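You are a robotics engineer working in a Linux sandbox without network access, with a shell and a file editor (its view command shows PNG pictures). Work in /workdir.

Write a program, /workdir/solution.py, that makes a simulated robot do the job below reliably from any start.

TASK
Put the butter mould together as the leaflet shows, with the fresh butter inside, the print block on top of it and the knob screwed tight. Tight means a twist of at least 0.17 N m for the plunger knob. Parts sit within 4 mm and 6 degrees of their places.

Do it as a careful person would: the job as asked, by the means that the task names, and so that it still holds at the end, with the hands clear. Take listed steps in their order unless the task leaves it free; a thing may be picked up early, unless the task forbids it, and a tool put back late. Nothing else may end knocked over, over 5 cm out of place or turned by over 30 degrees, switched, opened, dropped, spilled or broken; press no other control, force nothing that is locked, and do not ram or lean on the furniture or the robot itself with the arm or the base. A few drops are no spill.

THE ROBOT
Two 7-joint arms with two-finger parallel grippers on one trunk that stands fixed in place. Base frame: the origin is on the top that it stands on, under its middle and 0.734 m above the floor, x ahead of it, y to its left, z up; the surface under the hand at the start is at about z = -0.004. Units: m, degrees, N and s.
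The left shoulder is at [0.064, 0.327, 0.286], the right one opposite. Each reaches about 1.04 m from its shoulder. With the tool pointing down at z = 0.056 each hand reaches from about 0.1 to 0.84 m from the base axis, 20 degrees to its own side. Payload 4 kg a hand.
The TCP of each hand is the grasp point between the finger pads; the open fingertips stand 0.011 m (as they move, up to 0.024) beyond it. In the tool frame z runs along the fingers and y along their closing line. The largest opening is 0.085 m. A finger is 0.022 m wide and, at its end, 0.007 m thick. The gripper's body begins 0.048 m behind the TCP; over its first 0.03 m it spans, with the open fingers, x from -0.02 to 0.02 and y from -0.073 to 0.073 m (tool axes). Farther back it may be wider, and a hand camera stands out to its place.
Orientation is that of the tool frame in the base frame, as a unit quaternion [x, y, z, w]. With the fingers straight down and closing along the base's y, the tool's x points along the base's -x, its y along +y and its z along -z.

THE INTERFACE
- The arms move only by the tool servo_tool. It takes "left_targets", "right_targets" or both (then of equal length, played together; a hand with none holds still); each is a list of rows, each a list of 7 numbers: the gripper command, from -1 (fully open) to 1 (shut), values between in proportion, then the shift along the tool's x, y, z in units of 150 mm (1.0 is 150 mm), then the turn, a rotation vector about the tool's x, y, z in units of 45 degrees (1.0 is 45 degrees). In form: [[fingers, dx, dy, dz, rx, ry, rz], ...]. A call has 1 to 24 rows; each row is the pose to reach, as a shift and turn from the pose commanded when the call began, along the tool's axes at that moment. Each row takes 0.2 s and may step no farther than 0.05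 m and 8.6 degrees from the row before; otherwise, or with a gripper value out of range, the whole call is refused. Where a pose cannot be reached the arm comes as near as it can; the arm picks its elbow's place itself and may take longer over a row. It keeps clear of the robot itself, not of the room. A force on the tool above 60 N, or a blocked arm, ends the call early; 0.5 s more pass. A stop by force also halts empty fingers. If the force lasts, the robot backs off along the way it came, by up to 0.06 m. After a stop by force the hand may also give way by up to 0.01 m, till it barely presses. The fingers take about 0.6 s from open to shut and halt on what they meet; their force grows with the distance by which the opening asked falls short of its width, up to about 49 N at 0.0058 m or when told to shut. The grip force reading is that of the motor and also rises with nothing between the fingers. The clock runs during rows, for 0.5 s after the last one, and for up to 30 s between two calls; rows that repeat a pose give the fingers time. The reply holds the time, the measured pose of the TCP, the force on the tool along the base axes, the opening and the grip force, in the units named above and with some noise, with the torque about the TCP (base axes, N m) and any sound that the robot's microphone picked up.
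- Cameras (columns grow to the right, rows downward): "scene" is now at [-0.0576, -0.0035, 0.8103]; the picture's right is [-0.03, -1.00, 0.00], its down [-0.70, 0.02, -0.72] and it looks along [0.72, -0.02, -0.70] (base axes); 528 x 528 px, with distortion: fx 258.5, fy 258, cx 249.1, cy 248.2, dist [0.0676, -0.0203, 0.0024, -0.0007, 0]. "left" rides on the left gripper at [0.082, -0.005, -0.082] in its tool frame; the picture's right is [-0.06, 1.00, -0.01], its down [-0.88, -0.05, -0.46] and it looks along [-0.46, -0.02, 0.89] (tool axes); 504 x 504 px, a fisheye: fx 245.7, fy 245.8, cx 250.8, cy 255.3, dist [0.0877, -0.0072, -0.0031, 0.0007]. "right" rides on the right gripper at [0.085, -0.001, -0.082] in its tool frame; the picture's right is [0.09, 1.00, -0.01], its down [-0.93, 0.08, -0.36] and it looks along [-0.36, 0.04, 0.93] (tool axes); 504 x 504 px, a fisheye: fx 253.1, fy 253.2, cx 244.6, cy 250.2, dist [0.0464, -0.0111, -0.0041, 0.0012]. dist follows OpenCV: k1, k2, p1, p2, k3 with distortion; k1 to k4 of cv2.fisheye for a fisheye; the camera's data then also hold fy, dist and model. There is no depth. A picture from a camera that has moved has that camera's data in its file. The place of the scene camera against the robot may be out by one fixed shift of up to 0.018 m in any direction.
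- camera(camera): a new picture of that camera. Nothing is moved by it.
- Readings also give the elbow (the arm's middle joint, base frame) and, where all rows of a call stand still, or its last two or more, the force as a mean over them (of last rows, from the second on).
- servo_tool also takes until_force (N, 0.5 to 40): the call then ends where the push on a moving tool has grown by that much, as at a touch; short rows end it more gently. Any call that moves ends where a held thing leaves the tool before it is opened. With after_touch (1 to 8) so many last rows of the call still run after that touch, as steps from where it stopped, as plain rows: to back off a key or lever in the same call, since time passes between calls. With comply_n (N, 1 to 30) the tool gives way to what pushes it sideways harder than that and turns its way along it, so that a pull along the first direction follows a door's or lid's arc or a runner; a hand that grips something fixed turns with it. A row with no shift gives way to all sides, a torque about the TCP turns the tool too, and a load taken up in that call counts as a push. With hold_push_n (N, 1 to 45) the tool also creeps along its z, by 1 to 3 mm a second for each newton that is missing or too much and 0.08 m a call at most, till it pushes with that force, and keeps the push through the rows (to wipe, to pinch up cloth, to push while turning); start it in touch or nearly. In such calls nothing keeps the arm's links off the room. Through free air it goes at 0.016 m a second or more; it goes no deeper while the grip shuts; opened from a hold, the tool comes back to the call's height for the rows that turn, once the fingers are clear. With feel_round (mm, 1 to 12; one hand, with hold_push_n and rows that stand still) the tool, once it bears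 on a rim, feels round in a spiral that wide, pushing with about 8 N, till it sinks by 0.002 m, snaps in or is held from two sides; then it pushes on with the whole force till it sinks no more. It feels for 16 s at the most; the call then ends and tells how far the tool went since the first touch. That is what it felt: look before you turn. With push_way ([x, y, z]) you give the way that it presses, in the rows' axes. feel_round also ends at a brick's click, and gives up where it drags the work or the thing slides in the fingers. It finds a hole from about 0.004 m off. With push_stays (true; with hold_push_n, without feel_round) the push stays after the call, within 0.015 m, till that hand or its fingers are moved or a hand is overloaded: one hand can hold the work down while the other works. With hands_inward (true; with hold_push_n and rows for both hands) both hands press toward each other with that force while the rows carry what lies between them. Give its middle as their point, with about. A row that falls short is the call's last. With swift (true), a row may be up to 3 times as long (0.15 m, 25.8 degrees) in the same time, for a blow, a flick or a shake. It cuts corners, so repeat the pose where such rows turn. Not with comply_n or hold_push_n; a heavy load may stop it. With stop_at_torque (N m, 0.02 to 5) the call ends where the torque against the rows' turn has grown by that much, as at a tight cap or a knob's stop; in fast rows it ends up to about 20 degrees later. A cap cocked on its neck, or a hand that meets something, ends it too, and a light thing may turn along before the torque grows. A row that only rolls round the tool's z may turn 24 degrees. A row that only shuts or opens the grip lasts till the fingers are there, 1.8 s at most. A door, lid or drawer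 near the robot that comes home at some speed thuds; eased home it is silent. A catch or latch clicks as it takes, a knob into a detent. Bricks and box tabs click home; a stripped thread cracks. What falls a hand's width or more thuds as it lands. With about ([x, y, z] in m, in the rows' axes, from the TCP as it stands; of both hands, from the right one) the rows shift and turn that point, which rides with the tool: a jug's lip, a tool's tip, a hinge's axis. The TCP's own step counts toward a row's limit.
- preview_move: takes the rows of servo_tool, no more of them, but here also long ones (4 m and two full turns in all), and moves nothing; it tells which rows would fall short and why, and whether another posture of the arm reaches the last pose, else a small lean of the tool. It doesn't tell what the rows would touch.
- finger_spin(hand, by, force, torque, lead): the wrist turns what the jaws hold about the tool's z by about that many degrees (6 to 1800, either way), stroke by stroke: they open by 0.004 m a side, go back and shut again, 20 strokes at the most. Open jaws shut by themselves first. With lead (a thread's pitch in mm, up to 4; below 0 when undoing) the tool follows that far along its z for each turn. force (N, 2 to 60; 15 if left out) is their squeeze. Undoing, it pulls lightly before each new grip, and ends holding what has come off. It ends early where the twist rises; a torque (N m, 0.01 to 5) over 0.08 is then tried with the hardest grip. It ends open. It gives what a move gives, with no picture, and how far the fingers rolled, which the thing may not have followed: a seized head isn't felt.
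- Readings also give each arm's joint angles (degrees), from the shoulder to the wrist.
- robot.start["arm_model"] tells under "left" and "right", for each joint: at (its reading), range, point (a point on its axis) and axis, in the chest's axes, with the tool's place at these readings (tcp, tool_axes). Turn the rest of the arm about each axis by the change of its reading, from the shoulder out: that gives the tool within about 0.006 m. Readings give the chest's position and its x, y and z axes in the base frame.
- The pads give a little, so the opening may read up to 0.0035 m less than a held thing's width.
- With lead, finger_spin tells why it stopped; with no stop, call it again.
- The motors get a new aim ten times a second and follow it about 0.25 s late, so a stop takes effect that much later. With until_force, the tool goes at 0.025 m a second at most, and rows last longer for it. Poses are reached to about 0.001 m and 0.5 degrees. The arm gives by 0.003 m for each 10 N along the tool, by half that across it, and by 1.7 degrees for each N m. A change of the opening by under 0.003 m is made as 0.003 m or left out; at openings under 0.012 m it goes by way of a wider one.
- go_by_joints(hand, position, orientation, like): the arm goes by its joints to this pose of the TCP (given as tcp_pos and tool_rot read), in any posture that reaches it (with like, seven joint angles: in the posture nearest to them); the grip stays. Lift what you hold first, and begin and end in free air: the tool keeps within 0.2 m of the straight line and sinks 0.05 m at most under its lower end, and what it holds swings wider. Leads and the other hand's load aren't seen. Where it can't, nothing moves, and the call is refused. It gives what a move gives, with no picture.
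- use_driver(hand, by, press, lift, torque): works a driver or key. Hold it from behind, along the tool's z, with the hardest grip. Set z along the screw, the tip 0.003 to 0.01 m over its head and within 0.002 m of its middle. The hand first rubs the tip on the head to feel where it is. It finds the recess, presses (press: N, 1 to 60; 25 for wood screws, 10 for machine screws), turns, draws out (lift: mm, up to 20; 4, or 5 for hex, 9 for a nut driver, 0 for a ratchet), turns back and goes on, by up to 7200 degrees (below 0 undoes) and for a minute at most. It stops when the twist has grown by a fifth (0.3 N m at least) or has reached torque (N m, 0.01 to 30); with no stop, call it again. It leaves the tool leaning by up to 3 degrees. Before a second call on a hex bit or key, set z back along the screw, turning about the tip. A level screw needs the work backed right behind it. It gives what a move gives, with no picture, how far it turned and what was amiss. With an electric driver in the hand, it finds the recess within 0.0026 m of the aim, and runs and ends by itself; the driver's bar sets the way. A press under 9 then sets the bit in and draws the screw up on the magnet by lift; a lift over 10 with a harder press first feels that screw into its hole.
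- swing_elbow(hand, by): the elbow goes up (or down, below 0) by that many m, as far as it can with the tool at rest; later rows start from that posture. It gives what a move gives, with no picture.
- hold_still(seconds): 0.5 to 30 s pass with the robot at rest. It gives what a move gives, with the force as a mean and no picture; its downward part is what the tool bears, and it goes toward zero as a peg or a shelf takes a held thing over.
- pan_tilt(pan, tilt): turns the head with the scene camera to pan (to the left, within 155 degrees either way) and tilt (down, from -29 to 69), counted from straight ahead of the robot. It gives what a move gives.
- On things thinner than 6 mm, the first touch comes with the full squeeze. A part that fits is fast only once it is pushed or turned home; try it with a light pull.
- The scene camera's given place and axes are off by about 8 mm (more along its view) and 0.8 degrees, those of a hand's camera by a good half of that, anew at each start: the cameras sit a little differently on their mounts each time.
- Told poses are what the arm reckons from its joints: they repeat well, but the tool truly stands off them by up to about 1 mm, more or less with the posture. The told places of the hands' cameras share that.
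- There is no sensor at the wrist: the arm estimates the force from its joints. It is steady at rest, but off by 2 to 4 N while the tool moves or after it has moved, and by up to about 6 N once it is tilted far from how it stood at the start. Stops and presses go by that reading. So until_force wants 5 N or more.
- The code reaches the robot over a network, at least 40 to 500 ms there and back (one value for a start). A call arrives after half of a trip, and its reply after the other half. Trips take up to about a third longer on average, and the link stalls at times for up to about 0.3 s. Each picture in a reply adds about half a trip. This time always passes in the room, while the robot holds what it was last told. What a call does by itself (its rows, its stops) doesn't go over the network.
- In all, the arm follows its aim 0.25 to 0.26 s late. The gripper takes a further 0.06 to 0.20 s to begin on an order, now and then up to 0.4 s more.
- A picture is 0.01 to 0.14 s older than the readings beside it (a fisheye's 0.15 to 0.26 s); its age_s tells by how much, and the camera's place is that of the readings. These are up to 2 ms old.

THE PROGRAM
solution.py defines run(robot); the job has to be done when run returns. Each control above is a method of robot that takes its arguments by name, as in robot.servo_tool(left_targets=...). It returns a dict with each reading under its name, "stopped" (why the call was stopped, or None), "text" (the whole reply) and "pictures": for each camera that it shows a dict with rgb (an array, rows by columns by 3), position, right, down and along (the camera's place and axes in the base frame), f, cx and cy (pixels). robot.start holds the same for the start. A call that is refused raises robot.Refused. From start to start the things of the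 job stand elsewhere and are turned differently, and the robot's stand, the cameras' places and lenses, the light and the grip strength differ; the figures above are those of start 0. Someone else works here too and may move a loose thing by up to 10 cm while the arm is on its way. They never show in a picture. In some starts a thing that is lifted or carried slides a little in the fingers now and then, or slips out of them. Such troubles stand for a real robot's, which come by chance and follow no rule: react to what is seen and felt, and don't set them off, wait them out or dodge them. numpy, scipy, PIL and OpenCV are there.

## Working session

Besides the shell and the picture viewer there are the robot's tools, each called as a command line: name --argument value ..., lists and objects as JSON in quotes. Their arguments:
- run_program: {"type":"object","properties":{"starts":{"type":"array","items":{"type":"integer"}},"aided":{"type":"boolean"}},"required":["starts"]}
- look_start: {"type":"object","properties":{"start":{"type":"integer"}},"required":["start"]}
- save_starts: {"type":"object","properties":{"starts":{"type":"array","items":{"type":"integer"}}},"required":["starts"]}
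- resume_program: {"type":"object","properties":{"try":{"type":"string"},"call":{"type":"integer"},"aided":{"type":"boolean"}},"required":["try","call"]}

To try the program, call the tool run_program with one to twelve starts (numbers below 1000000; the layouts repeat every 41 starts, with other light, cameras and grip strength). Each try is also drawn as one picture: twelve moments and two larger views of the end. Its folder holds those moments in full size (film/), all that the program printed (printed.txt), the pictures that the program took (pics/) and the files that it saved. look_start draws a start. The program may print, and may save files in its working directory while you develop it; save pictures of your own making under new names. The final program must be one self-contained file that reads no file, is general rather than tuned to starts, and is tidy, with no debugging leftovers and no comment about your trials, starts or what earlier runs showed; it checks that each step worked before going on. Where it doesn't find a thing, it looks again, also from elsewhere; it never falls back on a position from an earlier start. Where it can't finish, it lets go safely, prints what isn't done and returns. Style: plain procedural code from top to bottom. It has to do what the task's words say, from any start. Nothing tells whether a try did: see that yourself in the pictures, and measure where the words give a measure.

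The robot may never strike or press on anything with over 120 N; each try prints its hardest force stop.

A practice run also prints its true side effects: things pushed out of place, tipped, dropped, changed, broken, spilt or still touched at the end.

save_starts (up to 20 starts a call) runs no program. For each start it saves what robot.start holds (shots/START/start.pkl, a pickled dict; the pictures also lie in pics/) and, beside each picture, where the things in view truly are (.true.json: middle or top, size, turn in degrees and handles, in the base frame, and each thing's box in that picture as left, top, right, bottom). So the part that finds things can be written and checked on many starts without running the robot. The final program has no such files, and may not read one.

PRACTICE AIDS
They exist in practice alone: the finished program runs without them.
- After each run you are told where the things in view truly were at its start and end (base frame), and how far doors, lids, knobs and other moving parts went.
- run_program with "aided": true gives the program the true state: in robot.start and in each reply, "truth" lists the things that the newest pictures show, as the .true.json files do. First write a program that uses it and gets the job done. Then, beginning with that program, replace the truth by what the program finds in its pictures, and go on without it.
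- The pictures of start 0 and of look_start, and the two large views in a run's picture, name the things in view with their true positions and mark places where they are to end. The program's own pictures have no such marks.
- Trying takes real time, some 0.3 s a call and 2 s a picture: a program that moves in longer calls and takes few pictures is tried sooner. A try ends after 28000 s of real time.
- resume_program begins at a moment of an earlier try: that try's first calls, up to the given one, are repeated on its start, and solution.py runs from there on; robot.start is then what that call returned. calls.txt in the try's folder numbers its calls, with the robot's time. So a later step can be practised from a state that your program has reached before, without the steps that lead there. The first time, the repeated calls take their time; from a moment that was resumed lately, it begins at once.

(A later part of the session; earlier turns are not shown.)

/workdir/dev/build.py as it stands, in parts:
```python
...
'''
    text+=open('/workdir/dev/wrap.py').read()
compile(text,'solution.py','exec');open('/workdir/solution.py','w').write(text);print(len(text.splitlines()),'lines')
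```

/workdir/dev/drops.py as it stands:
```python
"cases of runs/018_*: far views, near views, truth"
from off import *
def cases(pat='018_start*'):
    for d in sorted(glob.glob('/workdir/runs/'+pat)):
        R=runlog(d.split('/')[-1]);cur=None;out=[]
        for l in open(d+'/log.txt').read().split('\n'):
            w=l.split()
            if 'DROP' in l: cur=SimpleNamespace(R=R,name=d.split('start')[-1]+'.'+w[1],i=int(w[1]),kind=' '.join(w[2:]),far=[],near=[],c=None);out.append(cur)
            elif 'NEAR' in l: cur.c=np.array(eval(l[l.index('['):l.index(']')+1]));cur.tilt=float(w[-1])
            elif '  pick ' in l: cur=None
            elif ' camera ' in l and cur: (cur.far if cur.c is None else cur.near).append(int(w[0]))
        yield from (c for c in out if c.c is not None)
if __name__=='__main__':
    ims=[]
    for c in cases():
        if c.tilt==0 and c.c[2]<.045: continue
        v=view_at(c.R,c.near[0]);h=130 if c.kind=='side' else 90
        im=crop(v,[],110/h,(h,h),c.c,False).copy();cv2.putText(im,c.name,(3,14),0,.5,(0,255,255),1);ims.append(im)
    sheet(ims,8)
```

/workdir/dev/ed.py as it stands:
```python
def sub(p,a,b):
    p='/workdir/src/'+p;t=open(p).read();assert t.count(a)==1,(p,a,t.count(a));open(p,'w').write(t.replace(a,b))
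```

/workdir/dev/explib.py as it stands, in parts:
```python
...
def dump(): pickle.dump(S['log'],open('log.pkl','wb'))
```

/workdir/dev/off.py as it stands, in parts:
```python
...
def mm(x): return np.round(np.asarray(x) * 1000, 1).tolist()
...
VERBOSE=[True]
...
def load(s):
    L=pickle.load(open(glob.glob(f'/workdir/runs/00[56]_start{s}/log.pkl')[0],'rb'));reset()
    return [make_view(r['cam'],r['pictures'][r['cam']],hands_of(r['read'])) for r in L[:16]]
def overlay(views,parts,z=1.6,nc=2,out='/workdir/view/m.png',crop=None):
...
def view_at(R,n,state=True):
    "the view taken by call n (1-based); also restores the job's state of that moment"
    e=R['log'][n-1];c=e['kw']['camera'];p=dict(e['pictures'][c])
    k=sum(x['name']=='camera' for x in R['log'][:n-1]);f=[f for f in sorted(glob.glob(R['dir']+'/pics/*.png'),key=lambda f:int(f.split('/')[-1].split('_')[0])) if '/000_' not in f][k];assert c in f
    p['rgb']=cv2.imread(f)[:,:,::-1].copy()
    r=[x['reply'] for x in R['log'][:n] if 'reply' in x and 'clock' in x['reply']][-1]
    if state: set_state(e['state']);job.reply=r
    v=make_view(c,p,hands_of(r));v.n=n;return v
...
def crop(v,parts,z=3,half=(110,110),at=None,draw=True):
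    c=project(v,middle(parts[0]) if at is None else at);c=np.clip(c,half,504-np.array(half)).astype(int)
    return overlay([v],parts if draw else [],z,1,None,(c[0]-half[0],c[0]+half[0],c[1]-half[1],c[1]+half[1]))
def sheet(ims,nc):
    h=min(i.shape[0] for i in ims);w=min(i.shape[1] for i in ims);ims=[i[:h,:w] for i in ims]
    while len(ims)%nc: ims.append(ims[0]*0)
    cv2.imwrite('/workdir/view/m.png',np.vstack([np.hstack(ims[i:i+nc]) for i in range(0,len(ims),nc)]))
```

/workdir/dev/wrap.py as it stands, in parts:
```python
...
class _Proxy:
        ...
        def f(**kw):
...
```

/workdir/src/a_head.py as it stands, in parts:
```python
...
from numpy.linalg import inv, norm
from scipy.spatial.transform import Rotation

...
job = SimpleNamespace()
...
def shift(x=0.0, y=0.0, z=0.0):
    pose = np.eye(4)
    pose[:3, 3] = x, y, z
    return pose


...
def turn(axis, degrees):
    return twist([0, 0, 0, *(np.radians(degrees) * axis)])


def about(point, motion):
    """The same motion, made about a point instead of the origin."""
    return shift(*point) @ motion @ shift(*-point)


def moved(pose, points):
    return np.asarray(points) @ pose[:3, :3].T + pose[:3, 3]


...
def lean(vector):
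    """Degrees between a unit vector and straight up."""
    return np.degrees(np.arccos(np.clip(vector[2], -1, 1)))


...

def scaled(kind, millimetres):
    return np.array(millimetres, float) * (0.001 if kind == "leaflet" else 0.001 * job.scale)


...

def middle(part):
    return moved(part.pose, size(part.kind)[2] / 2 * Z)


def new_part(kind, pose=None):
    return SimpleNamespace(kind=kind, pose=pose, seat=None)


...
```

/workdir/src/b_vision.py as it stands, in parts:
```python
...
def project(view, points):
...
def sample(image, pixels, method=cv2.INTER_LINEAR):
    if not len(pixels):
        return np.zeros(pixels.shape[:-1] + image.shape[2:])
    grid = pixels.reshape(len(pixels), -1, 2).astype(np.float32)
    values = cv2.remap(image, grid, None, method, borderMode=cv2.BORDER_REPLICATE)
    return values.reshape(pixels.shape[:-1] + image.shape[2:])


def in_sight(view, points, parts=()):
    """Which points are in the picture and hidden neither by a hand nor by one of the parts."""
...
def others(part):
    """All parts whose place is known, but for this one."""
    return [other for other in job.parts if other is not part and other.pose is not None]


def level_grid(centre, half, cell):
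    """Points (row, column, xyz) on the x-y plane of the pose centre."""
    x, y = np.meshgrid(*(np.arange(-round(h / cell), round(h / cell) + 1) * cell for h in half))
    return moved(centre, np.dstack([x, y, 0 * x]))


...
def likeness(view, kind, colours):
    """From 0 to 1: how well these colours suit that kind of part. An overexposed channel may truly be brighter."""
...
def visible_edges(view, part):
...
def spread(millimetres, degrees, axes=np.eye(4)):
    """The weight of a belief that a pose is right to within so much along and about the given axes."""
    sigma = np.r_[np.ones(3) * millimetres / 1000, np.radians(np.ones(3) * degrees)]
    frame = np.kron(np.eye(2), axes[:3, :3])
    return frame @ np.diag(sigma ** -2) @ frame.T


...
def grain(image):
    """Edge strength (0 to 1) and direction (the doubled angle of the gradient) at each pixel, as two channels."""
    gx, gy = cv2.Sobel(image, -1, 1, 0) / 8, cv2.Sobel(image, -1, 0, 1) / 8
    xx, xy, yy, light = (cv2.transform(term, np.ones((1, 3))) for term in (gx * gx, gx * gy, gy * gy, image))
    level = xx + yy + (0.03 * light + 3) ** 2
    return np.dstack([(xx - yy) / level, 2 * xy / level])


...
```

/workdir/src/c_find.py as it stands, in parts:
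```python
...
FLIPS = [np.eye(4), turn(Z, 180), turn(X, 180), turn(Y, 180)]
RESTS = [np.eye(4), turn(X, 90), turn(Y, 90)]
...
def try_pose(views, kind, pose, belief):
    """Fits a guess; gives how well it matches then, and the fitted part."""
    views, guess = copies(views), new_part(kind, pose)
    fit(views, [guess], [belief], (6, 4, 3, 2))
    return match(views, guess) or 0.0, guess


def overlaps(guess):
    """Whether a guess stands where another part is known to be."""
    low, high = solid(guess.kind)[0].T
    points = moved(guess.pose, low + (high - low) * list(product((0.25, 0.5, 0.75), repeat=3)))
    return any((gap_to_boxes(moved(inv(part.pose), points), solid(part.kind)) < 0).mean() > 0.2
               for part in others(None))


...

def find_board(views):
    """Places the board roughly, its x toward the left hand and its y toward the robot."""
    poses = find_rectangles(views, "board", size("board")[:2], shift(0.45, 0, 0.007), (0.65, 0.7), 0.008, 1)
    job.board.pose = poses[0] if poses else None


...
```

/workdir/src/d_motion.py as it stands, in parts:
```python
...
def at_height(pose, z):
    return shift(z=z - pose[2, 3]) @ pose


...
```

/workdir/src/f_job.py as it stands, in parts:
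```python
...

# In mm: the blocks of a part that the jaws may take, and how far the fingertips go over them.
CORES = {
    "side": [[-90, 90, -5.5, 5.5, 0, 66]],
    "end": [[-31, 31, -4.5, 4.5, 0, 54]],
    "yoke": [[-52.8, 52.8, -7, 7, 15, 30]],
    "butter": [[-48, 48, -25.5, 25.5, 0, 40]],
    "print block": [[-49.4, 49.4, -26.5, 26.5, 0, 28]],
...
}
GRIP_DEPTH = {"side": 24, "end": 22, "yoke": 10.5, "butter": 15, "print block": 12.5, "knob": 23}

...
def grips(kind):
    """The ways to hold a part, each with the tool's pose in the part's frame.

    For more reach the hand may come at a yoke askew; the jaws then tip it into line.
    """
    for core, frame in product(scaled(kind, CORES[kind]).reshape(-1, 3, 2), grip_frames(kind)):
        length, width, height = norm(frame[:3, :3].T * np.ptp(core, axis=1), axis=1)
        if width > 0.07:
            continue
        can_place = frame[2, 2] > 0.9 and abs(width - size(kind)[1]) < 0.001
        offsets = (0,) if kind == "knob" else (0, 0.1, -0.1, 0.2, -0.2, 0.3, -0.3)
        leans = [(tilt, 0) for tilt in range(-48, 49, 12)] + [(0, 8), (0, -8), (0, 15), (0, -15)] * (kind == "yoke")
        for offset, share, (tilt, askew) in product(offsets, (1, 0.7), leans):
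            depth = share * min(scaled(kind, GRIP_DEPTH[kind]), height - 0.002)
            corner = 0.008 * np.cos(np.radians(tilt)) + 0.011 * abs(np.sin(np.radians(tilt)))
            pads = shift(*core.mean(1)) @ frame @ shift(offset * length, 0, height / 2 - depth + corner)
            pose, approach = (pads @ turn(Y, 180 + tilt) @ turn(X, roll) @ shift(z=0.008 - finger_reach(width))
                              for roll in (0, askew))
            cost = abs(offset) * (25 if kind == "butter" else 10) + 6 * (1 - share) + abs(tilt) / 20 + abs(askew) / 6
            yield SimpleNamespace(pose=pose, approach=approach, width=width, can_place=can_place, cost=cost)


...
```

View /workdir/view/m.png

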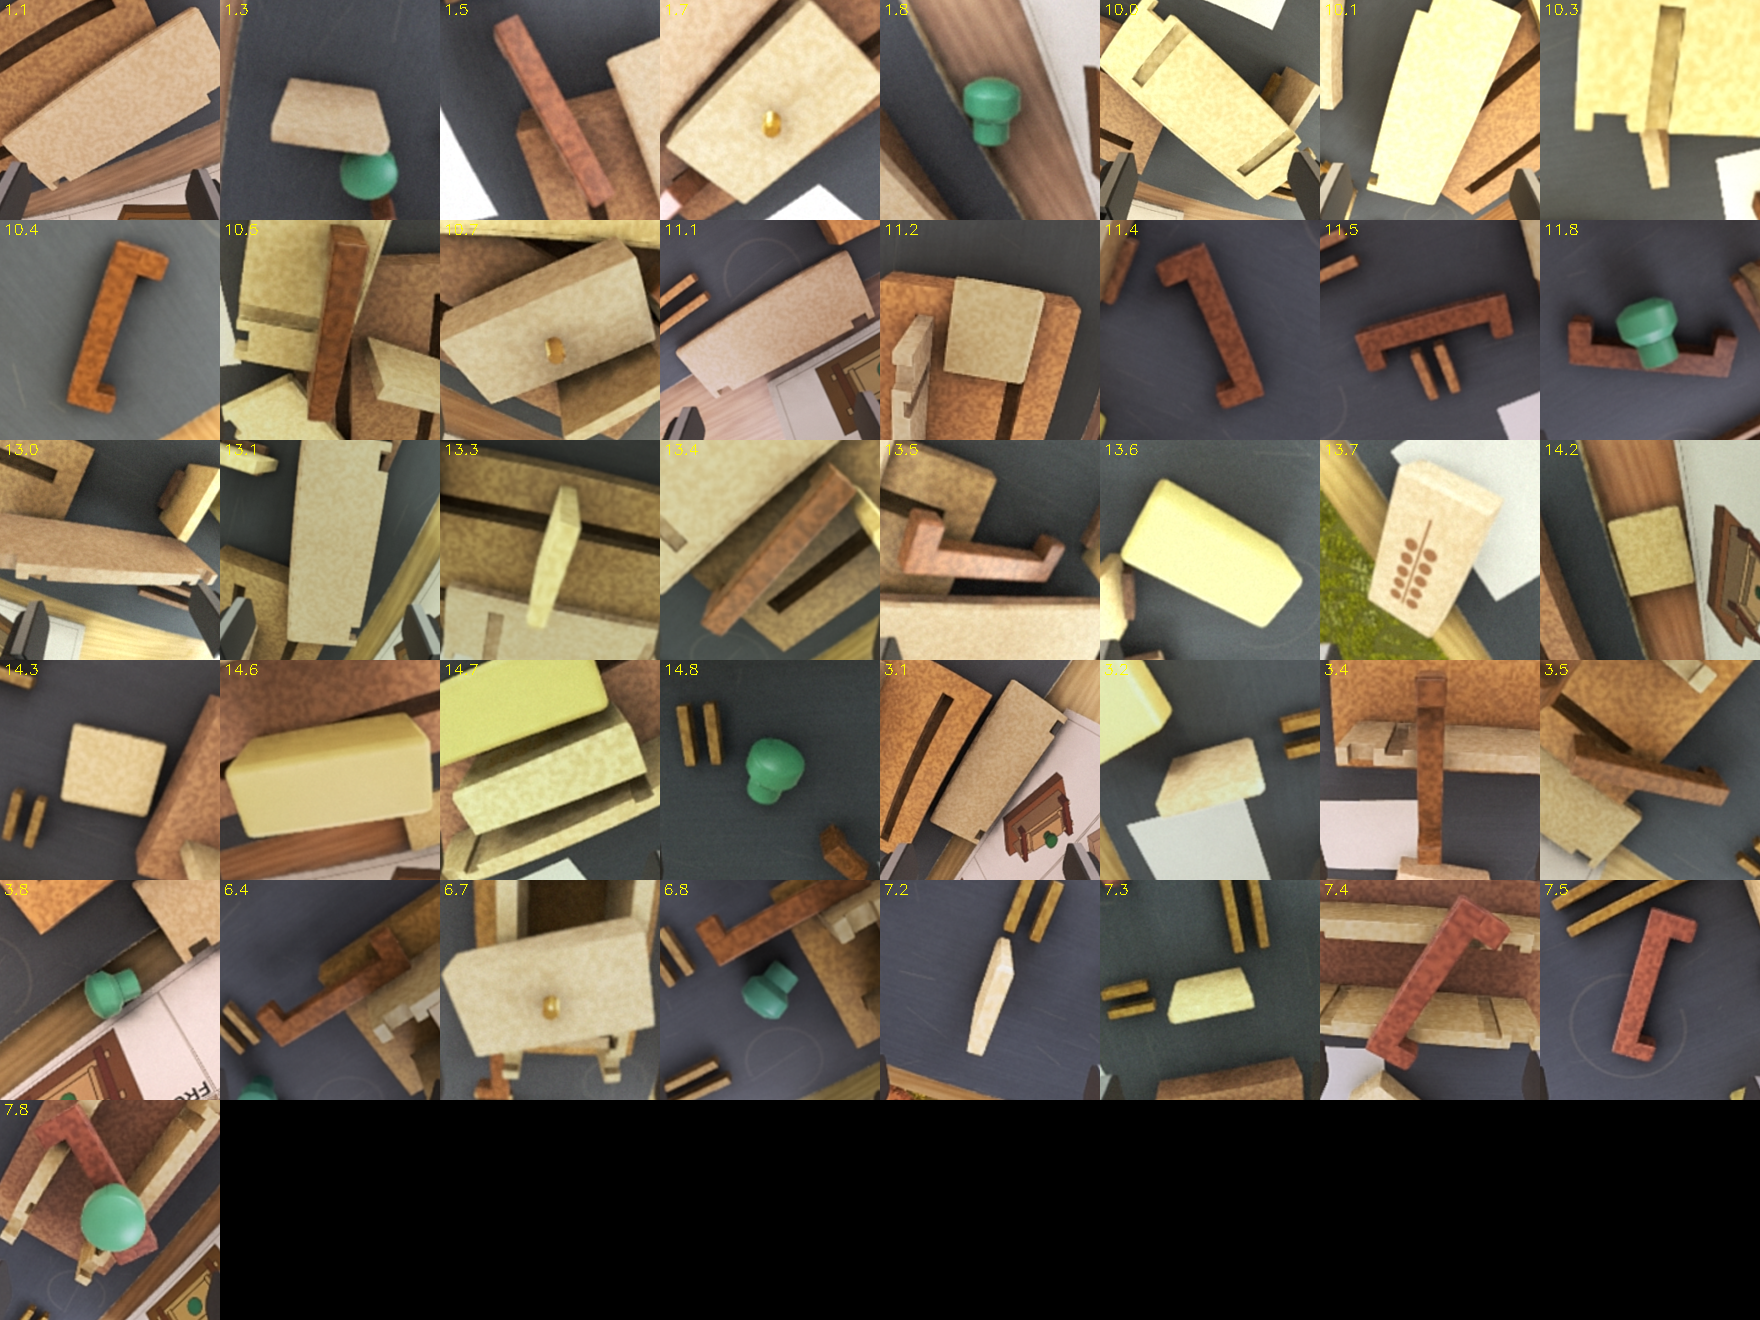

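```bash
cd /workdir && cat > /tmp/e.py <<'EOF'
import sys,re; sys.path.insert(0,'/workdir/dev')
from ed import sub
t=open('/workdir/src/f_job.py').read()
a=t.index('# In mm: the blocks of a part');b=t.index('GRIP_DEPTH = ')
cores=t[a:b].split('\n',1)[1]
open('/workdir/src/f_job.py','w').write(t[:a]+'# In mm: how far the fingertips go over a part.\n'+t[b:])
sub('a_head.py','''

def scaled(kind, millimetres):''','# The blocks of a part that the jaws may take.\n'+cores+'''

def scaled(kind, millimetres):''')
sub('c_find.py','''def find_board(views):''','''def space_view(views, kind, points):
    """What the views show at each point of a grid (x, y, z, xyz), averaged.

    The first nine channels are a quadratic form: how clear an edge is along a direction. The last is the likeness.
    """
    total, count = np.zeros((points.size // 3, 10), np.float32), 0.5
    for view in views:
        pixels, colour = project(view, points), likeness(view, kind, view.image).astype(np.float32)
        edges = cv2.GaussianBlur(grain(view.image) * cv2.dilate(colour, np.ones((5, 5)))[..., None], (0, 0), 1.8)
        values = sample(np.dstack([edges, colour]), pixels).reshape(-1, 3)
        steps = np.stack(np.gradient(pixels @ (1, 1j)), -1).reshape(-1, 3)
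        steps /= norm(steps, axis=1)[:, None] / 2
        form = -(steps[:, None] * steps[:, :, None] * (values[:, :2] @ (1, -1j))[:, None, None]).real
        seen = in_sight(view, points.reshape(-1, 3), others(None))[:, None]
        total += np.c_[form.reshape(-1, 9), values[:, 2]] * seen
        count = count + seen
    return (total / count).astype(np.float32)


def find_blocks(views, kind, centre, half, most):
    """The likeliest poses of a part's core anywhere over the plane of centre, any way up; best first.

    Many random poses are scored on the edges and colours in space, and the better ones climb by random steps.
    """
    cell, random = 0.004, np.random.default_rng(len(views))
    ranges = [np.arange(low, high, cell) for low, high in ((-half[0], half[0]), (-half[1], half[1]), (-0.016, 0.15))]
    points = moved(centre, np.stack(np.meshgrid(*ranges, indexing="ij"), -1))
    space = space_view(views, kind, points)
    core = scaled(kind, CORES[kind][0]).reshape(3, 2)
    sides = np.ptp(core, axis=1)
    inner = sides * list(product((-0.3, 0.3), repeat=3))
    rims = [sides * [np.roll((along, *corner), axis) for corner in product((-0.5, 0.5), repeat=2)
                     for along in np.linspace(-0.5, 0.5, 2 * int(side / 0.025) + 3)[1::2]]
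            for axis, side in enumerate(sides)]

    def values(spots, turns, offsets, channels):
        cells = np.rint(spots[:, :, None] + turns @ offsets.T / cell).astype(int)
        return space[np.ravel_multi_index(tuple(cells.swapaxes(0, 1)), points.shape[:3], "clip"), channels].mean(1)

    def score(spots, turns):
        forms = (values(spots, turns, rim, slice(9)).reshape(-1, 3, 3) for rim in rims)
        edges = [np.einsum("ni,nij,nj->n", way, form, way) for way, form in zip(turns.transpose(2, 0, 1), forms)]
        return values(spots, turns, inner, 9) * (np.minimum(sides, 0.05) @ np.sqrt(np.maximum(edges, 0.001)))

    chance = space[:, 9].astype(float) ** 4 + 1e-9
    pool = []
    for rest in RESTS * 3 + [None] * 9:
        spots = np.column_stack(np.unravel_index(random.choice(len(space), 40000, p=chance / chance.sum()), points.shape[:3]))
        turns = Rotation.from_quat(random.normal(size=(len(spots), 4)) * (1 if rest is None else (0, 0, 1, 1))).as_matrix()
        turns = turns if rest is None else turns @ rest[:3, :3]
        scores = score(spots, turns)
        best = np.argsort(-scores)[:300]
        pool.append((spots[best].astype(float), turns[best], scores[best]))
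    spots, turns, scores = map(np.concatenate, zip(*pool))
    for stride in np.geomspace(3, 0.5, 120):
        steps = stride * random.normal(size=(len(spots), 6)) * (random.random((len(spots), 6)) < 0.4)
        new_spots = spots + np.einsum("nij,nj->ni", turns, steps[:, :3])
        new_turns = turns @ Rotation.from_rotvec(2 * cell * steps[:, 3:] / np.sqrt(sides @ sides - sides ** 2)).as_matrix()
        new_scores = score(new_spots, new_turns)
        better = new_scores > scores
        spots[better], turns[better], scores[better] = new_spots[better], new_turns[better], new_scores[better]
    poses = []
    while len(poses) < most and scores.max() > 0:
        best, pose = scores.argmax(), np.eye(4)
        pose[:3, :3], pose[:3, 3] = turns[best], cell * spots[best] + [marks[0] for marks in ranges]
        poses.append(centre @ pose)
        scores[cell * norm(spots - spots[best], axis=1) < 0.008 + 0.002 * len(poses)] = 0
    return poses


def find_board(views):''')
EOF
python3 /tmp/e.py; cat > dev/t11.py <<'EOF'
from drops import *
VERBOSE[0]=False
found={}
for c in cases(sys.argv[1]):
    V=[view_at(c.R,n) for n in c.far];run=c.name.split('.')[0];part=job.loose[c.i]
    centre=at_height(shift(*middle(part)),job.board.pose[2,3]);part.pose=None
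    for (r,i),p in found.items():
        if r==run: job.loose[i].pose=p
    t=time.time();P=find_blocks(V,c.kind,centre,(.22,.22),8);t1=time.time()-t
    mid=scaled(c.kind,CORES[c.kind][0]).reshape(3,2).mean(1)
    ways={'side':FLIPS,'end':[np.eye(4),turn(Y,90)],'yoke':[turn(X,a) for a in (0,90,180,270)],'butter':[np.eye(4),turn(X,90)],'print block':FLIPS[:1],
      'knob':[turn(Z,y)@turn(X,a) for a in (0,45,90,135,180) for y in range(0,360,360 if a%180==0 else 45)]}[c.kind]
    G=[try_pose(V,c.kind,p@w@shift(*-mid),spread(6,12))+(k,) for k,p in enumerate(P[:2] if c.kind=='knob' else P) for w in ways]
    G=sorted([g for g in G if not overlaps(g[1])],key=lambda g:-g[0])
    tol=.011 if c.kind=='print block' else .006
    ok=[g for g in G if norm(middle(g[1])-c.c)<tol];bad=[g for g in G if norm(middle(g[1])-c.c)>.03]
    s,g,k=G[0];print(c.name,c.kind,'%.0f/%.0fs'%(t1,time.time()-t),'off',round(1000*norm((c.c-centre[:3,3])[:2])),'OK ' if ok and ok[0] is G[0] else 'BAD','%.2f rank %d err %.0f tilt %.0f/%.0f'%(s,k,1000*norm(middle(g)-c.c),lean(g.pose[:3,2]),c.tilt),'false %.2f'%(bad[0][0] if bad else 0),flush=True)
    if ok: found[run,c.i]=ok[0][1].pose
pickle.dump(found,open('/tmp/found_%s.pkl'%sys.argv[2],'wb'))
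EOF
cd dev; export OMP_NUM_THREADS=1; (python3 t11.py '018_start1[013]' a > /tmp/a.txt 2>&1 & (python3 t11.py '018_start[1367]' b; python3 t11.py '018_start14' c) > /tmp/b.txt 2>&1; wait); cat /tmp/a.txt /tmp/b.txt
```

```text
10.0 side 11/13s off 45 OK  0.73 rank 4 err 1 tilt 88/87 false 0.34
10.1 side 10/12s off 39 OK  0.65 rank 0 err 2 tilt 90/90 false 0.00
10.3 end 9/10s off 149 BAD 0.32 rank 7 err 288 tilt 63/3 false 0.32
10.4 yoke 9/10s off 12 OK  0.78 rank 1 err 2 tilt 92/90 false 0.38
10.5 yoke 9/10s off 1 OK  0.82 rank 0 err 1 tilt 9/9 false 0.49
10.6 butter 10/11s off 3 OK  0.95 rank 0 err 2 tilt 0/0 false 0.42
10.7 print block 10/10s off 5 OK  0.84 rank 0 err 3 tilt 167/13 false 0.49
11.1 side 10/12s off 62 OK  0.59 rank 3 err 1 tilt 94/90 false 0.15
11.2 end 8/8s off 35 OK  0.76 rank 1 err 1 tilt 91/90 false 0.46
11.3 end 9/9s off 4 OK  0.86 rank 5 err 2 tilt 0/0 false 0.57
11.4 yoke 9/10s off 24 OK  0.77 rank 0 err 2 tilt 87/90 false 0.41
11.5 yoke 9/10s off 19 OK  0.69 rank 0 err 2 tilt 88/90 false 0.48
11.6 butter 10/10s off 7 OK  0.99 rank 0 err 2 tilt 1/0 false 0.26
11.8 knob 7/9s off 87 OK  0.60 rank 0 err 3 tilt 109/107 false 0.00
13.0 side 12/14s off 12 OK  0.81 rank 5 err 1 tilt 14/14 false 0.41
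13.1 side 11/13s off 196 OK  0.73 rank 1 err 1 tilt 91/92 false 0.40
13.2 end 10/11s off 2 BAD 0.43 rank 5 err 119 tilt 76/0 false 0.43
13.3 end 10/11s off 42 BAD 0.57 rank 0 err 180 tilt 131/90 false 0.57
13.4 yoke 7/9s off 8 OK  0.56 rank 0 err 4 tilt 18/0 false 0.27
13.5 yoke 8/9s off 21 OK  0.63 rank 4 err 1 tilt 86/90 false 0.40
13.6 butter 10/11s off 34 OK  0.99 rank 0 err 2 tilt 90/90 false 0.14
13.7 print block 11/11s off 231 BAD 0.50 rank 0 err 434 tilt 53/149 false 0.50
1.0 side 11/13s off 7 OK  0.88 rank 1 err 1 tilt 0/0 false 0.30
1.1 side 10/12s off 50 OK  0.68 rank 0 err 1 tilt 90/90 false 0.23
1.2 end 10/11s off 15 BAD 0.51 rank 4 err 207 tilt 148/0 false 0.51
1.3 end 9/10s off 73 OK  0.71 rank 4 err 3 tilt 90/90 false 0.37
1.4 yoke 10/11s off 2 OK  0.86 rank 3 err 2 tilt 1/0 false 0.62
1.5 yoke 9/10s off 56 OK  0.68 rank 3 err 1 tilt 27/26 false 0.47
1.7 print block 9/10s off 16 OK  0.95 rank 0 err 5 tilt 0/0 false 0.39
1.8 knob 7/9s off 144 OK  0.47 rank 0 err 6 tilt 6/90 false 0.00
3.1 side 11/12s off 80 OK  0.75 rank 1 err 3 tilt 88/90 false 0.20
3.2 end 9/10s off 59 OK  0.71 rank 5 err 3 tilt 90/90 false 0.36
3.3 end 10/10s off 11 OK  0.87 rank 6 err 3 tilt 0/0 false 0.45
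3.4 yoke 9/11s off 82 OK  0.76 rank 5 err 3 tilt 180/180 false 0.68
3.5 yoke 8/10s off 26 OK  0.69 rank 0 err 2 tilt 21/19 false 0.54
3.6 butter 10/10s off 5 OK  0.73 rank 0 err 3 tilt 0/0 false 0.33
3.7 print block 11/11s off 6 OK  0.84 rank 0 err 3 tilt 0/0 false 0.47
3.8 knob 8/10s off 151 OK  0.69 rank 1 err 1 tilt 65/74 false 0.00
6.4 yoke 9/10s off 16 OK  0.76 rank 3 err 2 tilt 89/90 false 0.60
6.5 yoke 9/10s off 7 OK  0.64 rank 0 err 1 tilt 5/0 false 0.53
6.6 butter 9/10s off 1 OK  0.88 rank 4 err 3 tilt 0/0 false 0.33
6.7 print block 10/10s off 4 OK  0.79 rank 0 err 3 tilt 0/0 false 0.36
6.8 knob 7/9s off 28 OK  0.91 rank 0 err 3 tilt 72/73 false 0.00
7.2 end 9/9s off 54 OK  0.83 rank 5 err 2 tilt 90/90 false 0.40
7.3 end 9/10s off 64 OK  0.74 rank 1 err 3 tilt 90/90 false 0.35
7.4 yoke 9/10s off 5 BAD 0.53 rank 7 err 145 tilt 10/90 false 0.53
7.5 yoke 9/11s off 18 OK  0.78 rank 0 err 1 tilt 89/90 false 0.34
7.6 butter 9/10s off 2 OK  0.75 rank 0 err 3 tilt 179/0 false 0.27
7.7 print block 10/10s off 1 OK  0.79 rank 0 err 3 tilt 0/0 false 0.48
7.8 knob 7/9s off 5 OK  0.85 rank 1 err 2 tilt 0/0 false 0.00
14.0 side 10/12s off 2 OK  0.90 rank 0 err 1 tilt 0/0 false 0.36
14.2 end 9/10s off 137 OK  0.79 rank 5 err 1 tilt 89/90 false 0.19
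14.3 end 9/10s off 65 OK  0.69 rank 1 err 3 tilt 90/90 false 0.35
14.4 yoke 10/11s off 0 OK  0.91 rank 0 err 0 tilt 1/0 false 0.61
14.5 yoke 8/10s off 3 OK  0.89 rank 0 err 1 tilt 1/0 false 0.42
14.6 butter 9/10s off 48 OK  0.95 rank 1 err 2 tilt 90/90 false 0.00
14.7 print block 10/10s off 8 OK  0.62 rank 0 err 4 tilt 91/90 false 0.35
14.8 knob 8/10s off 26 OK  0.88 rank 0 err 1 tilt 69/73 false 0.00
```

```bash
cd /workdir/dev && cat > t12.py <<'EOF'
from drops import *
VERBOSE[0]=False
found={}
for k in 'abc': found.update(pickle.load(open(f'/tmp/found_{k}.pkl','rb')))
pickle.dump(found,open('/workdir/dev/found.pkl','wb'))
ims=[]
for c in cases():
    if c.name not in sys.argv[1:]: continue
    V=[view_at(c.R,n) for n in c.far];run=c.name.split('.')[0];part=job.loose[c.i]
    centre=at_height(shift(*middle(part)),job.board.pose[2,3]);part.pose=None
    for (r,i),p in found.items():
        if r==run and i<c.i: job.loose[i].pose=p
    P=find_blocks(V,c.kind,centre,(.22,.22),6);mid=scaled(c.kind,CORES[c.kind][0]).reshape(3,2).mean(1)
    print(c.name,mm(c.c),[np.round(p[:3,3]*1000).astype(int).tolist() for p in P])
    ims+=[overlay([v],[new_part(c.kind,p@shift(*-mid)) for p in P],1,1,None)[:380] for v in V[::2]]
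sheet(ims,4)
EOF
python3 t12.py 13.2 1.2 7.2 7.4 13.0 3.3
```

```text
1.2 [556.0, -218.0, 29.0] [[605, -320, 45], [626, -339, 47], [447, -142, 51], [678, -15, 32], [709, -89, -18], [708, -132, -11]]
13.0 [331.0, -69.0, 60.0] [[445, 47, 44], [436, 40, 53], [428, 35, 62], [430, 19, 77], [445, 28, 69], [331, -71, 58]]
13.2 [339.0, -144.0, 34.0] [[310, -206, 49], [279, -220, 51], [440, -157, 11], [335, 3, 56], [104, -387, -23], [399, -47, 45]]
3.3 [598.0, 139.0, 37.0] [[378, 121, 49], [433, 273, 58], [454, 267, -6], [468, 268, 13], [378, 129, 42], [465, 276, -2]]
7.2 [635.0, 56.0, 38.0] [[633, 56, 39], [571, -130, 50], [570, -123, 60], [709, -43, -13], [713, -35, 1], [633, 57, 51]]
7.4 [430.0, 9.0, 96.0] [[382, 129, 55], [382, 128, 10], [401, 152, 8], [410, 168, 5], [394, 141, 53], [389, 140, 7]]
```

View /workdir/view/m.png

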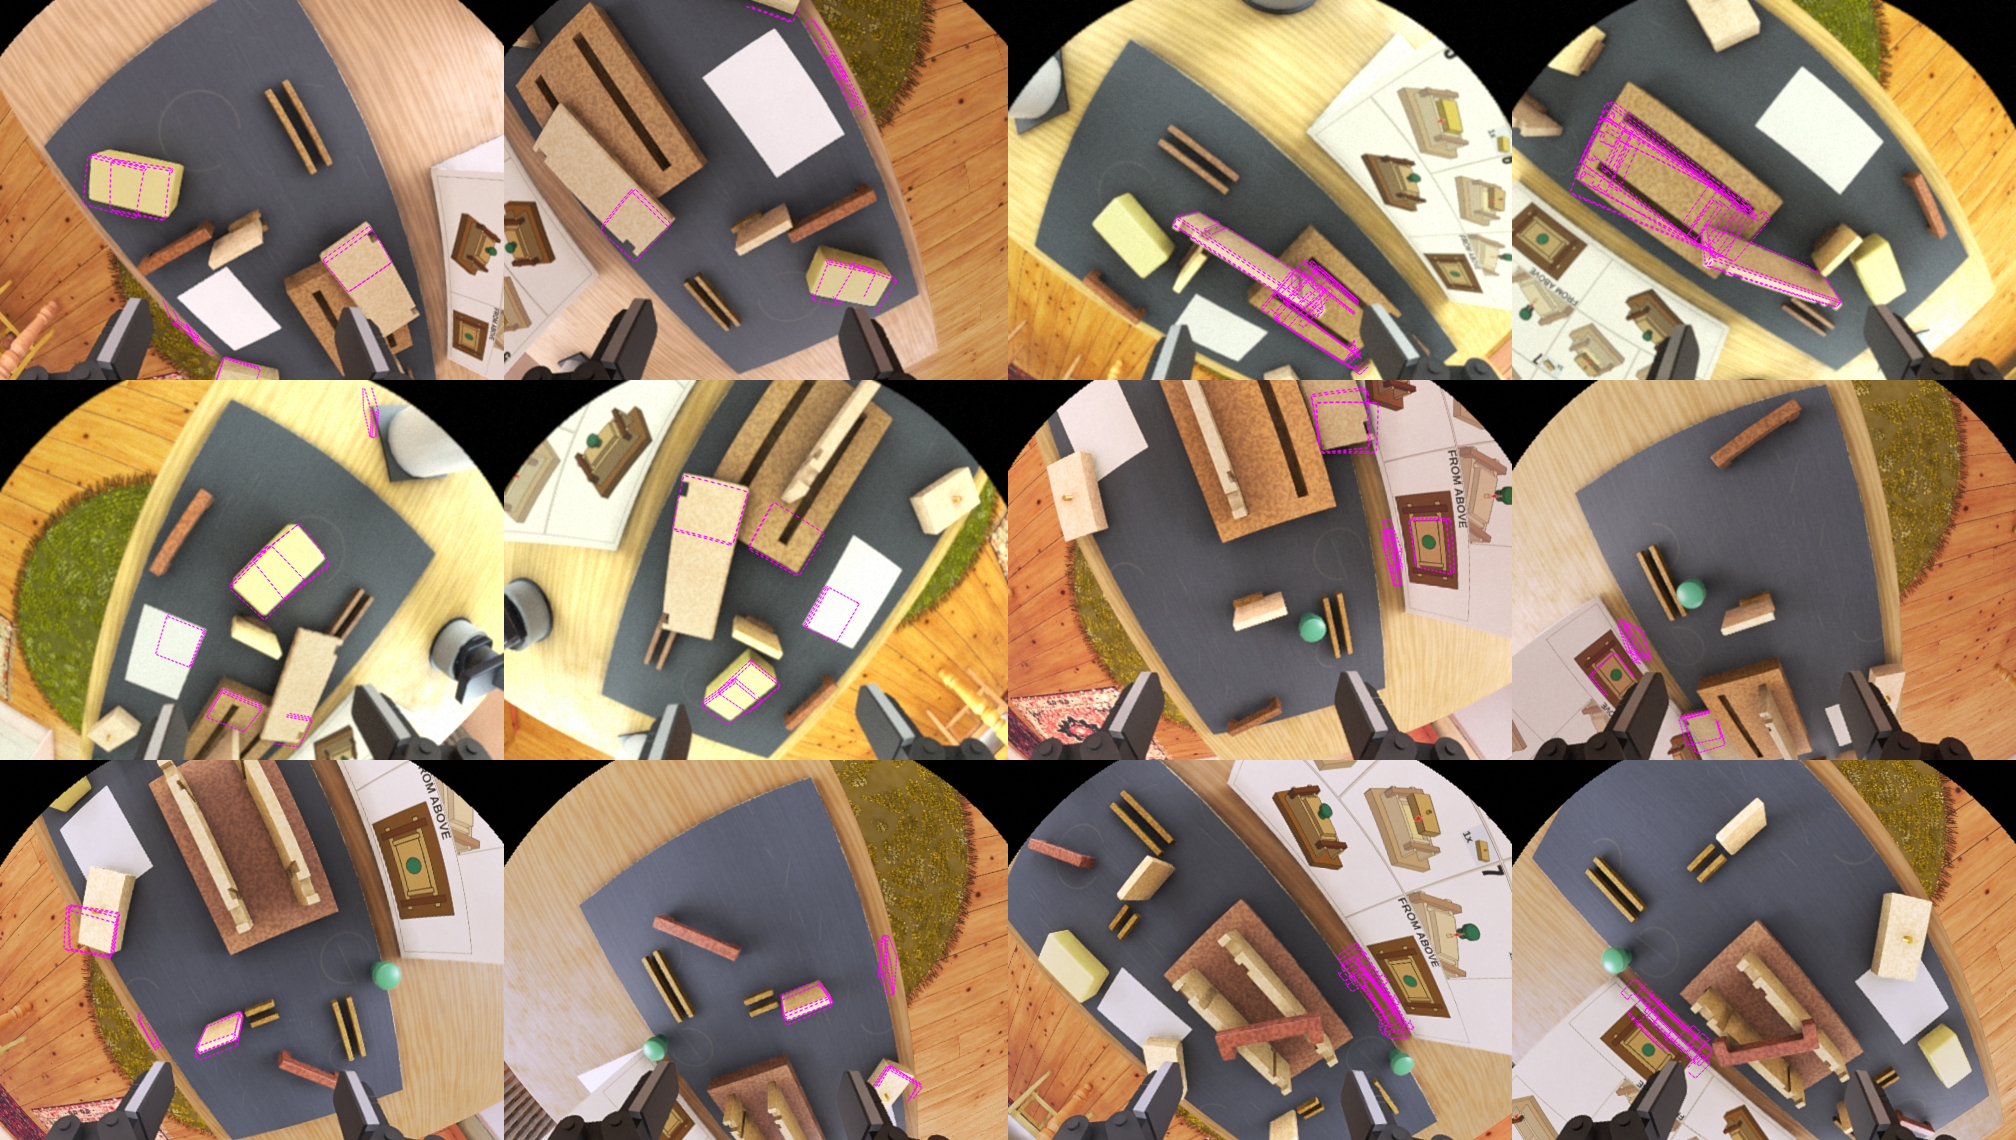

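```bash
cd /workdir && cat > /tmp/e.py <<'EOF'
import sys,re; sys.path.insert(0,'/workdir/dev')
from ed import sub
t=open('/workdir/src/c_find.py').read()
a=t.index('def space_view(');b=t.index('def find_board(')
open('/workdir/src/c_find.py','w').write(t[:a]+'''def unexplained(view):
    """A mask that is 0 on the edges of the known parts and on the leaflet's drawings."""
    mask = np.ones(view.image.shape[:2], np.float32)
    for part in others(None):
        ends = project(view, visible_edges(view, part)[:, :2])
        lines = np.rint(1.5 * ends - 0.5 * ends[:, ::-1]).astype(np.int32)
        cv2.polylines(mask, list(lines), False, 0, 5)
        if part is job.leaflet:
            page = level_grid(part.pose @ turn(X, 90) @ shift(y=0.16), (0.2, 0.13), 0.005).reshape(-1, 3)
            for pixel in project(view, page[in_sight(view, page)]).astype(int):
                cv2.circle(mask, pixel.tolist(), 6, 0, -1)
    return mask


def space_view(views, kind, points):
    """What the views show at each point of a grid (x, y, z, xyz), averaged.

    The first nine channels are a quadratic form: how clear an edge is along a direction. The last is the likeness.
    """
    total, count = np.zeros((points.size // 3, 10), np.float32), 1.0
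    for view in views:
        pixels, colour = project(view, points), likeness(view, kind, view.image).astype(np.float32)
        weight = cv2.dilate(colour, np.ones((5, 5))) * unexplained(view)
        edges = cv2.GaussianBlur(grain(view.image) * weight[..., None], (0, 0), 1.8)
        values = sample(np.dstack([edges, colour]), pixels).reshape(-1, 3)
        steps = np.stack(np.gradient((pixels @ (1, 1j)).astype(np.complex64)), -1).reshape(-1, 3)
        steps /= norm(steps, axis=1)[:, None] / 2
        form = (steps[:, None] * steps[:, :, None] * (1j * values[:, 1] - values[:, 0])[:, None, None]).real
        seen = in_sight(view, points.reshape(-1, 3), others(None))[:, None]
        total += np.c_[form.reshape(-1, 9), values[:, 2]] * seen
        count = count + seen
    return (total / count).astype(np.float32)


def find_blocks(views, kind, centre, half, most):
    """The likeliest poses of a part's core anywhere over the plane of centre, any way up; best first.

    Many random poses are scored on the edges and colours in space, and the better ones climb by random steps.
    """
    cell, random = 0.004, np.random.default_rng(len(views))
    ranges = [np.arange(low, high, cell) for low, high in ((-half, half), (-half, half), (-0.016, 0.15))]
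    points = moved(centre, np.stack(np.meshgrid(*ranges, indexing="ij"), -1))
    space, shape = space_view(views, kind, points), points.shape[:3]
    sides = np.ptp(cores(kind)[0], axis=1)
    inner = sides * list(product((-0.3, 0.3), repeat=3))
    rims = [sides * [np.roll((along, *corner), axis) for corner in product((-0.5, 0.5), repeat=2)
                     for along in np.linspace(-0.5, 0.5, 2 * int(side / 0.025) + 3)[1::2]]
            for axis, side in enumerate(sides)]

    def values(spots, turns, offsets, channels):
        cells = np.rint(spots[:, :, None] + turns @ offsets.T / cell).astype(int)
        return space[np.ravel_multi_index(tuple(cells.swapaxes(0, 1)), shape, "clip"), channels].mean(1)

    def score(spots, turns):
        forms = (values(spots, turns, rim, slice(9)).reshape(-1, 3, 3) for rim in rims)
        edges = [np.einsum("ni,nij,nj->n", way, form, way) for way, form in zip(turns.transpose(2, 0, 1), forms)]
        return np.sqrt(values(spots, turns, inner, 9)) * (np.minimum(sides, 0.05) @ np.sqrt(np.maximum(edges, 1e-4)))

    busy = uniform_filter(norm(space[:, :9], axis=1).reshape(shape) ** 2, round(np.median(sides) / cell) + 3)
    chance = np.abs(busy).ravel() * space[:, 9].astype(float) ** 3 + 1e-12
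    pool = []
    for rest in RESTS * 2 + [None] * 6:
        spots = np.column_stack(np.unravel_index(random.choice(len(space), 30000, p=chance / chance.sum()), shape))
        turns = Rotation.from_quat(random.normal(size=(len(spots), 4)) * (1 if rest is None else (0, 0, 1, 1))).as_matrix()
        turns = turns if rest is None else turns @ rest[:3, :3]
        scores = score(spots, turns)
        best = np.argsort(-scores)[:250]
        pool.append((spots[best].astype(float), turns[best], scores[best]))
    spots, turns, scores = map(np.concatenate, zip(*pool))
    for stride in np.geomspace(3, 0.5, 120):
        steps = stride * random.normal(size=(len(spots), 6)) * (random.random((len(spots), 6)) < 0.4)
        new_spots = spots + np.einsum("nij,nj->ni", turns, steps[:, :3])
        new_turns = turns @ Rotation.from_rotvec(2 * cell * steps[:, 3:] / np.sqrt(sides @ sides - sides ** 2)).as_matrix()
        new_scores = score(new_spots, new_turns)
        better = new_scores > scores
        spots[better], turns[better], scores[better] = new_spots[better], new_turns[better], new_scores[better]
    poses = []
    while len(poses) < most and scores.max() > 0:
        best, pose = scores.argmax(), np.eye(4)
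        pose[:3, :3], pose[:3, 3] = turns[best], cell * spots[best] + [marks[0] for marks in ranges]
        poses.append(centre @ pose)
        scores[cell * norm(spots - spots[best], axis=1) < 0.004 + 0.004 * len(poses)] = 0
    return poses


'''+t[b:])
sub('a_head.py','''def middle(part):''','''def cores(kind):
    return scaled(kind, CORES[kind]).reshape(-1, 3, 2)


def middle(part):''')
sub('a_head.py','from scipy.spatial','from scipy.ndimage import uniform_filter\nfrom scipy.spatial')
sub('f_job.py','scaled(kind, CORES[kind]).reshape(-1, 3, 2)','cores(kind)')
EOF
python3 /tmp/e.py; cd dev; sed -i 's/(.22,.22)/.22/' t11.py t12.py; cat > r11.sh <<'EOF'
export OMP_NUM_THREADS=1; (python3 t11.py '018_start1[0134]' a > /tmp/a.txt 2>&1 & python3 t11.py '018_start[1367]' b > /tmp/b.txt 2>&1; wait); cat /tmp/a.txt /tmp/b.txt > /tmp/all.txt; wc -l /tmp/all.txt
EOF
bash r11.sh; grep -v "OK  0.[6-9][0-9] rank [01]" /tmp/all.txt
```

```text
58 /tmp/all.txt
10.0 side 8/10s off 45 OK  0.73 rank 2 err 1 tilt 88/87 false 0.22
10.1 side 8/10s off 39 OK  0.65 rank 2 err 2 tilt 90/90 false 0.23
10.3 end 6/7s off 149 BAD 0.80 rank 6 err 163 tilt 1/3 false 0.80
10.5 yoke 7/8s off 1 OK  0.83 rank 2 err 1 tilt 9/9 false 0.45
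10.6 butter 7/8s off 3 OK  0.95 rank 5 err 2 tilt 180/0 false 0.38
11.1 side 8/10s off 62 OK  0.59 rank 1 err 1 tilt 90/90 false 0.20
11.5 yoke 8/9s off 19 OK  0.72 rank 3 err 2 tilt 92/90 false 0.32
11.6 butter 8/8s off 7 OK  0.99 rank 4 err 3 tilt 180/0 false 0.27
11.8 knob 7/9s off 87 OK  0.58 rank 0 err 4 tilt 110/107 false 0.00
13.0 side 9/11s off 12 OK  0.81 rank 2 err 1 tilt 14/14 false 0.39
13.1 side 8/10s off 196 BAD 0.83 rank 1 err 197 tilt 0/92 false 0.83
13.2 end 8/8s off 2 BAD 0.30 rank 5 err 322 tilt 147/0 false 0.30
13.3 end 7/8s off 42 BAD 0.91 rank 7 err 226 tilt 0/90 false 0.91
13.4 yoke 6/8s off 8 OK  0.56 rank 0 err 4 tilt 18/0 false 0.49
13.7 print block 8/8s off 231 OK  0.67 rank 3 err 8 tilt 152/149 false 0.47
14.2 end 7/8s off 137 OK  0.83 rank 4 err 1 tilt 90/90 false 0.31
14.6 butter 7/8s off 48 OK  0.95 rank 5 err 2 tilt 90/90 false 0.27
1.1 side 8/10s off 50 OK  0.68 rank 4 err 1 tilt 91/90 false 0.39
1.3 end 8/9s off 73 OK  0.71 rank 2 err 3 tilt 90/90 false 0.44
1.4 yoke 7/9s off 2 BAD 0.60 rank 0 err 9 tilt 91/0 false 0.40
1.8 knob 6/9s off 144 OK  0.51 rank 0 err 4 tilt 134/90 false 0.00
6.6 butter 7/8s off 1 OK  0.88 rank 2 err 3 tilt 0/0 false 0.37
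7.4 yoke 7/9s off 5 OK  0.80 rank 2 err 1 tilt 92/90 false 0.54
7.6 butter 8/8s off 2 OK  0.75 rank 3 err 3 tilt 1/0 false 0.23
7.7 print block 9/9s off 1 OK  0.80 rank 3 err 3 tilt 1/0 false 0.48
```

```bash
cd /workdir/dev && cat > t13.py <<'EOF'
from drops import *
VERBOSE[0]=False
found=pickle.load(open('/workdir/dev/found.pkl','rb'))
for k in 'ab':
    for key,p in pickle.load(open(f'/tmp/found_{k}.pkl','rb')).items(): found.setdefault(key,p)
pickle.dump(found,open('/workdir/dev/found.pkl','wb'))
def load_case(c):
    run=c.name.split('.')[0]
    V=[view_at(c.R,n) for n in c.far+c.near];part=job.loose[c.i];part.pose=None
    for (r,i),p in found.items():
        if r==run and i<c.i: job.loose[i].pose=p
    return V,found.get((run,c.i))
if __name__=='__main__':
  ims=[]
  for c in cases():
    if c.kind not in sys.argv[1:]: continue
    V,pose=load_case(c)
    if pose is None: continue
    mid=cores(c.kind)[0].mean(1)
    ways={'side':FLIPS,'end':[turn(Y,a) for a in (0,180,90,270)],'yoke':[turn(X,a) for a in (0,90,180,270)],'butter':[np.eye(4),turn(X,90)],'print block':FLIPS[::2]}[c.kind]
    G=[try_pose(V[4:],c.kind,pose@about(mid,w),spread(4,6)) for w in ways]
    print(c.name,c.kind,c.tilt,' '.join('%.3f(%d)'%(s,lean(g.pose[:3,2])) for s,g in G))
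    g=max(G,key=lambda e:e[0])[1]
    v=max(V[4:],key=lambda v:abs((v.told[:3,3]-middle(g))@g.pose[:3,1]));h=60 if c.kind=='end' else 120
    im=crop(v,[g],120/h,(h,h),None,False).copy();o=np.clip(project(v,middle(g)),h,504-h).astype(int)-h
    cv2.circle(im,((project(v,moved(g.pose,.008*Z))-o)*120/h).astype(int).tolist(),3,(255,0,255),-1);cv2.putText(im,c.name,(3,14),0,.5,(0,255,255),1);ims.append(im)
  sheet(ims,5)
EOF
python3 t13.py side "print block" yoke butter; python3 t13.py end
```

```text
1.0 side 0.0 0.941(0) 0.778(0) 0.527(179) 0.582(179)
1.1 side 90.0 0.831(90) 0.640(90) 0.486(92) 0.631(92)
1.4 yoke 0.0 0.931(0) 0.568(90) 0.649(179) 0.566(87)
1.5 yoke 26.0 0.742(27) 0.531(66) 0.527(152) 0.572(106)
1.7 print block 0.0 0.962(0) 0.961(179)
10.0 side 87.0 0.871(88) 0.849(88) 0.609(94) 0.572(93)
10.1 side 90.0 0.726(91) 0.558(90) 0.448(91) 0.592(91)
10.4 yoke 90.0 0.750(87) 0.452(174) 0.487(92) 0.608(7)
10.5 yoke 9.0 0.818(9) 0.532(88) 0.580(171) 0.551(90)
10.6 butter 0.0 0.998(0) 0.672(73)
10.7 print block 13.0 0.954(166) 0.954(13)
11.1 side 90.0 0.632(90) 0.486(90) 0.394(91) 0.520(91)
11.4 yoke 90.0 0.712(86) 0.641(8) 0.478(93) 0.502(175)
11.5 yoke 90.0 0.760(92) 0.425(167) 0.540(87) 0.599(8)
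11.6 butter 0.0 0.994(0) 0.711(91)
13.0 side 14.0 0.731(14) 0.608(13) 0.475(165) 0.521(165)
13.1 side 92.0 0.772(93) 0.541(93) 0.433(88) 0.593(88)
13.4 yoke 0.0 0.437(24) 0.444(114) 0.357(155) 0.421(71)
13.5 yoke 90.0 0.746(90) 0.548(27) 0.579(88) 0.449(153)
13.6 butter 90.0 0.996(89) 0.487(178)
13.7 print block 149.0 0.555(150) 0.556(29)
14.0 side 0.0 0.954(0) 0.771(0) 0.510(179) 0.565(179)
14.4 yoke 0.0 0.804(0) 0.473(93) 0.586(179) 0.527(85)
14.5 yoke 0.0 0.845(0) 0.475(91) 0.653(178) 0.464(85)
14.6 butter 90.0 0.997(90) 0.390(169)
14.7 print block 90.0 0.709(88) 0.703(91)
3.1 side 90.0 0.709(88) 0.560(87) 0.410(92) 0.525(92)
3.4 yoke 180.0 0.839(179) 0.504(90) 0.645(1) 0.512(91)
3.5 yoke 19.0 0.772(20) 0.419(82) 0.555(159) 0.467(105)
3.6 butter 0.0 0.758(0) 0.457(92)
3.7 print block 0.0 0.869(0) 0.869(179)
6.4 yoke 90.0 0.784(91) 0.493(174) 0.504(88) 0.494(2)
6.5 yoke 0.0 0.802(1) 0.514(89) 0.379(173) 0.411(95)
6.6 butter 0.0 0.898(0) 0.624(104)
6.7 print block 0.0 0.876(0) 0.876(179)
7.4 yoke 90.0 0.829(88) 0.741(2) 0.572(91) 0.643(177)
7.5 yoke 90.0 0.818(87) 0.781(6) 0.585(92) 0.571(176)
7.6 butter 0.0 0.778(179) 0.581(101)
7.7 print block 0.0 0.834(0) 0.835(179)
1.2 end 0.0 0.886(0) 0.647(179) 0.478(89) 0.533(89)
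1.3 end 90.0 0.705(89) 0.772(90) 0.412(4) 0.308(177)
11.2 end 90.0 0.699(90) 0.634(91) 0.335(90) 0.426(89)
11.3 end 0.0 0.937(0) 0.667(179) 0.516(87) 0.679(89)
14.2 end 90.0 0.659(92) 0.683(89) 0.365(78) 0.220(70)
14.3 end 90.0 0.683(92) 0.641(92) 0.243(94) 0.347(71)
3.2 end 90.0 0.650(89) 0.697(90) 0.289(173) 0.472(1)
3.3 end 0.0 0.954(0) 0.680(179) 0.679(89) 0.503(87)
7.2 end 90.0 0.683(89) 0.849(90) 0.479(177) 0.645(1)
7.3 end 90.0 0.787(89) 0.720(89) 0.260(170) 0.583(1)
```

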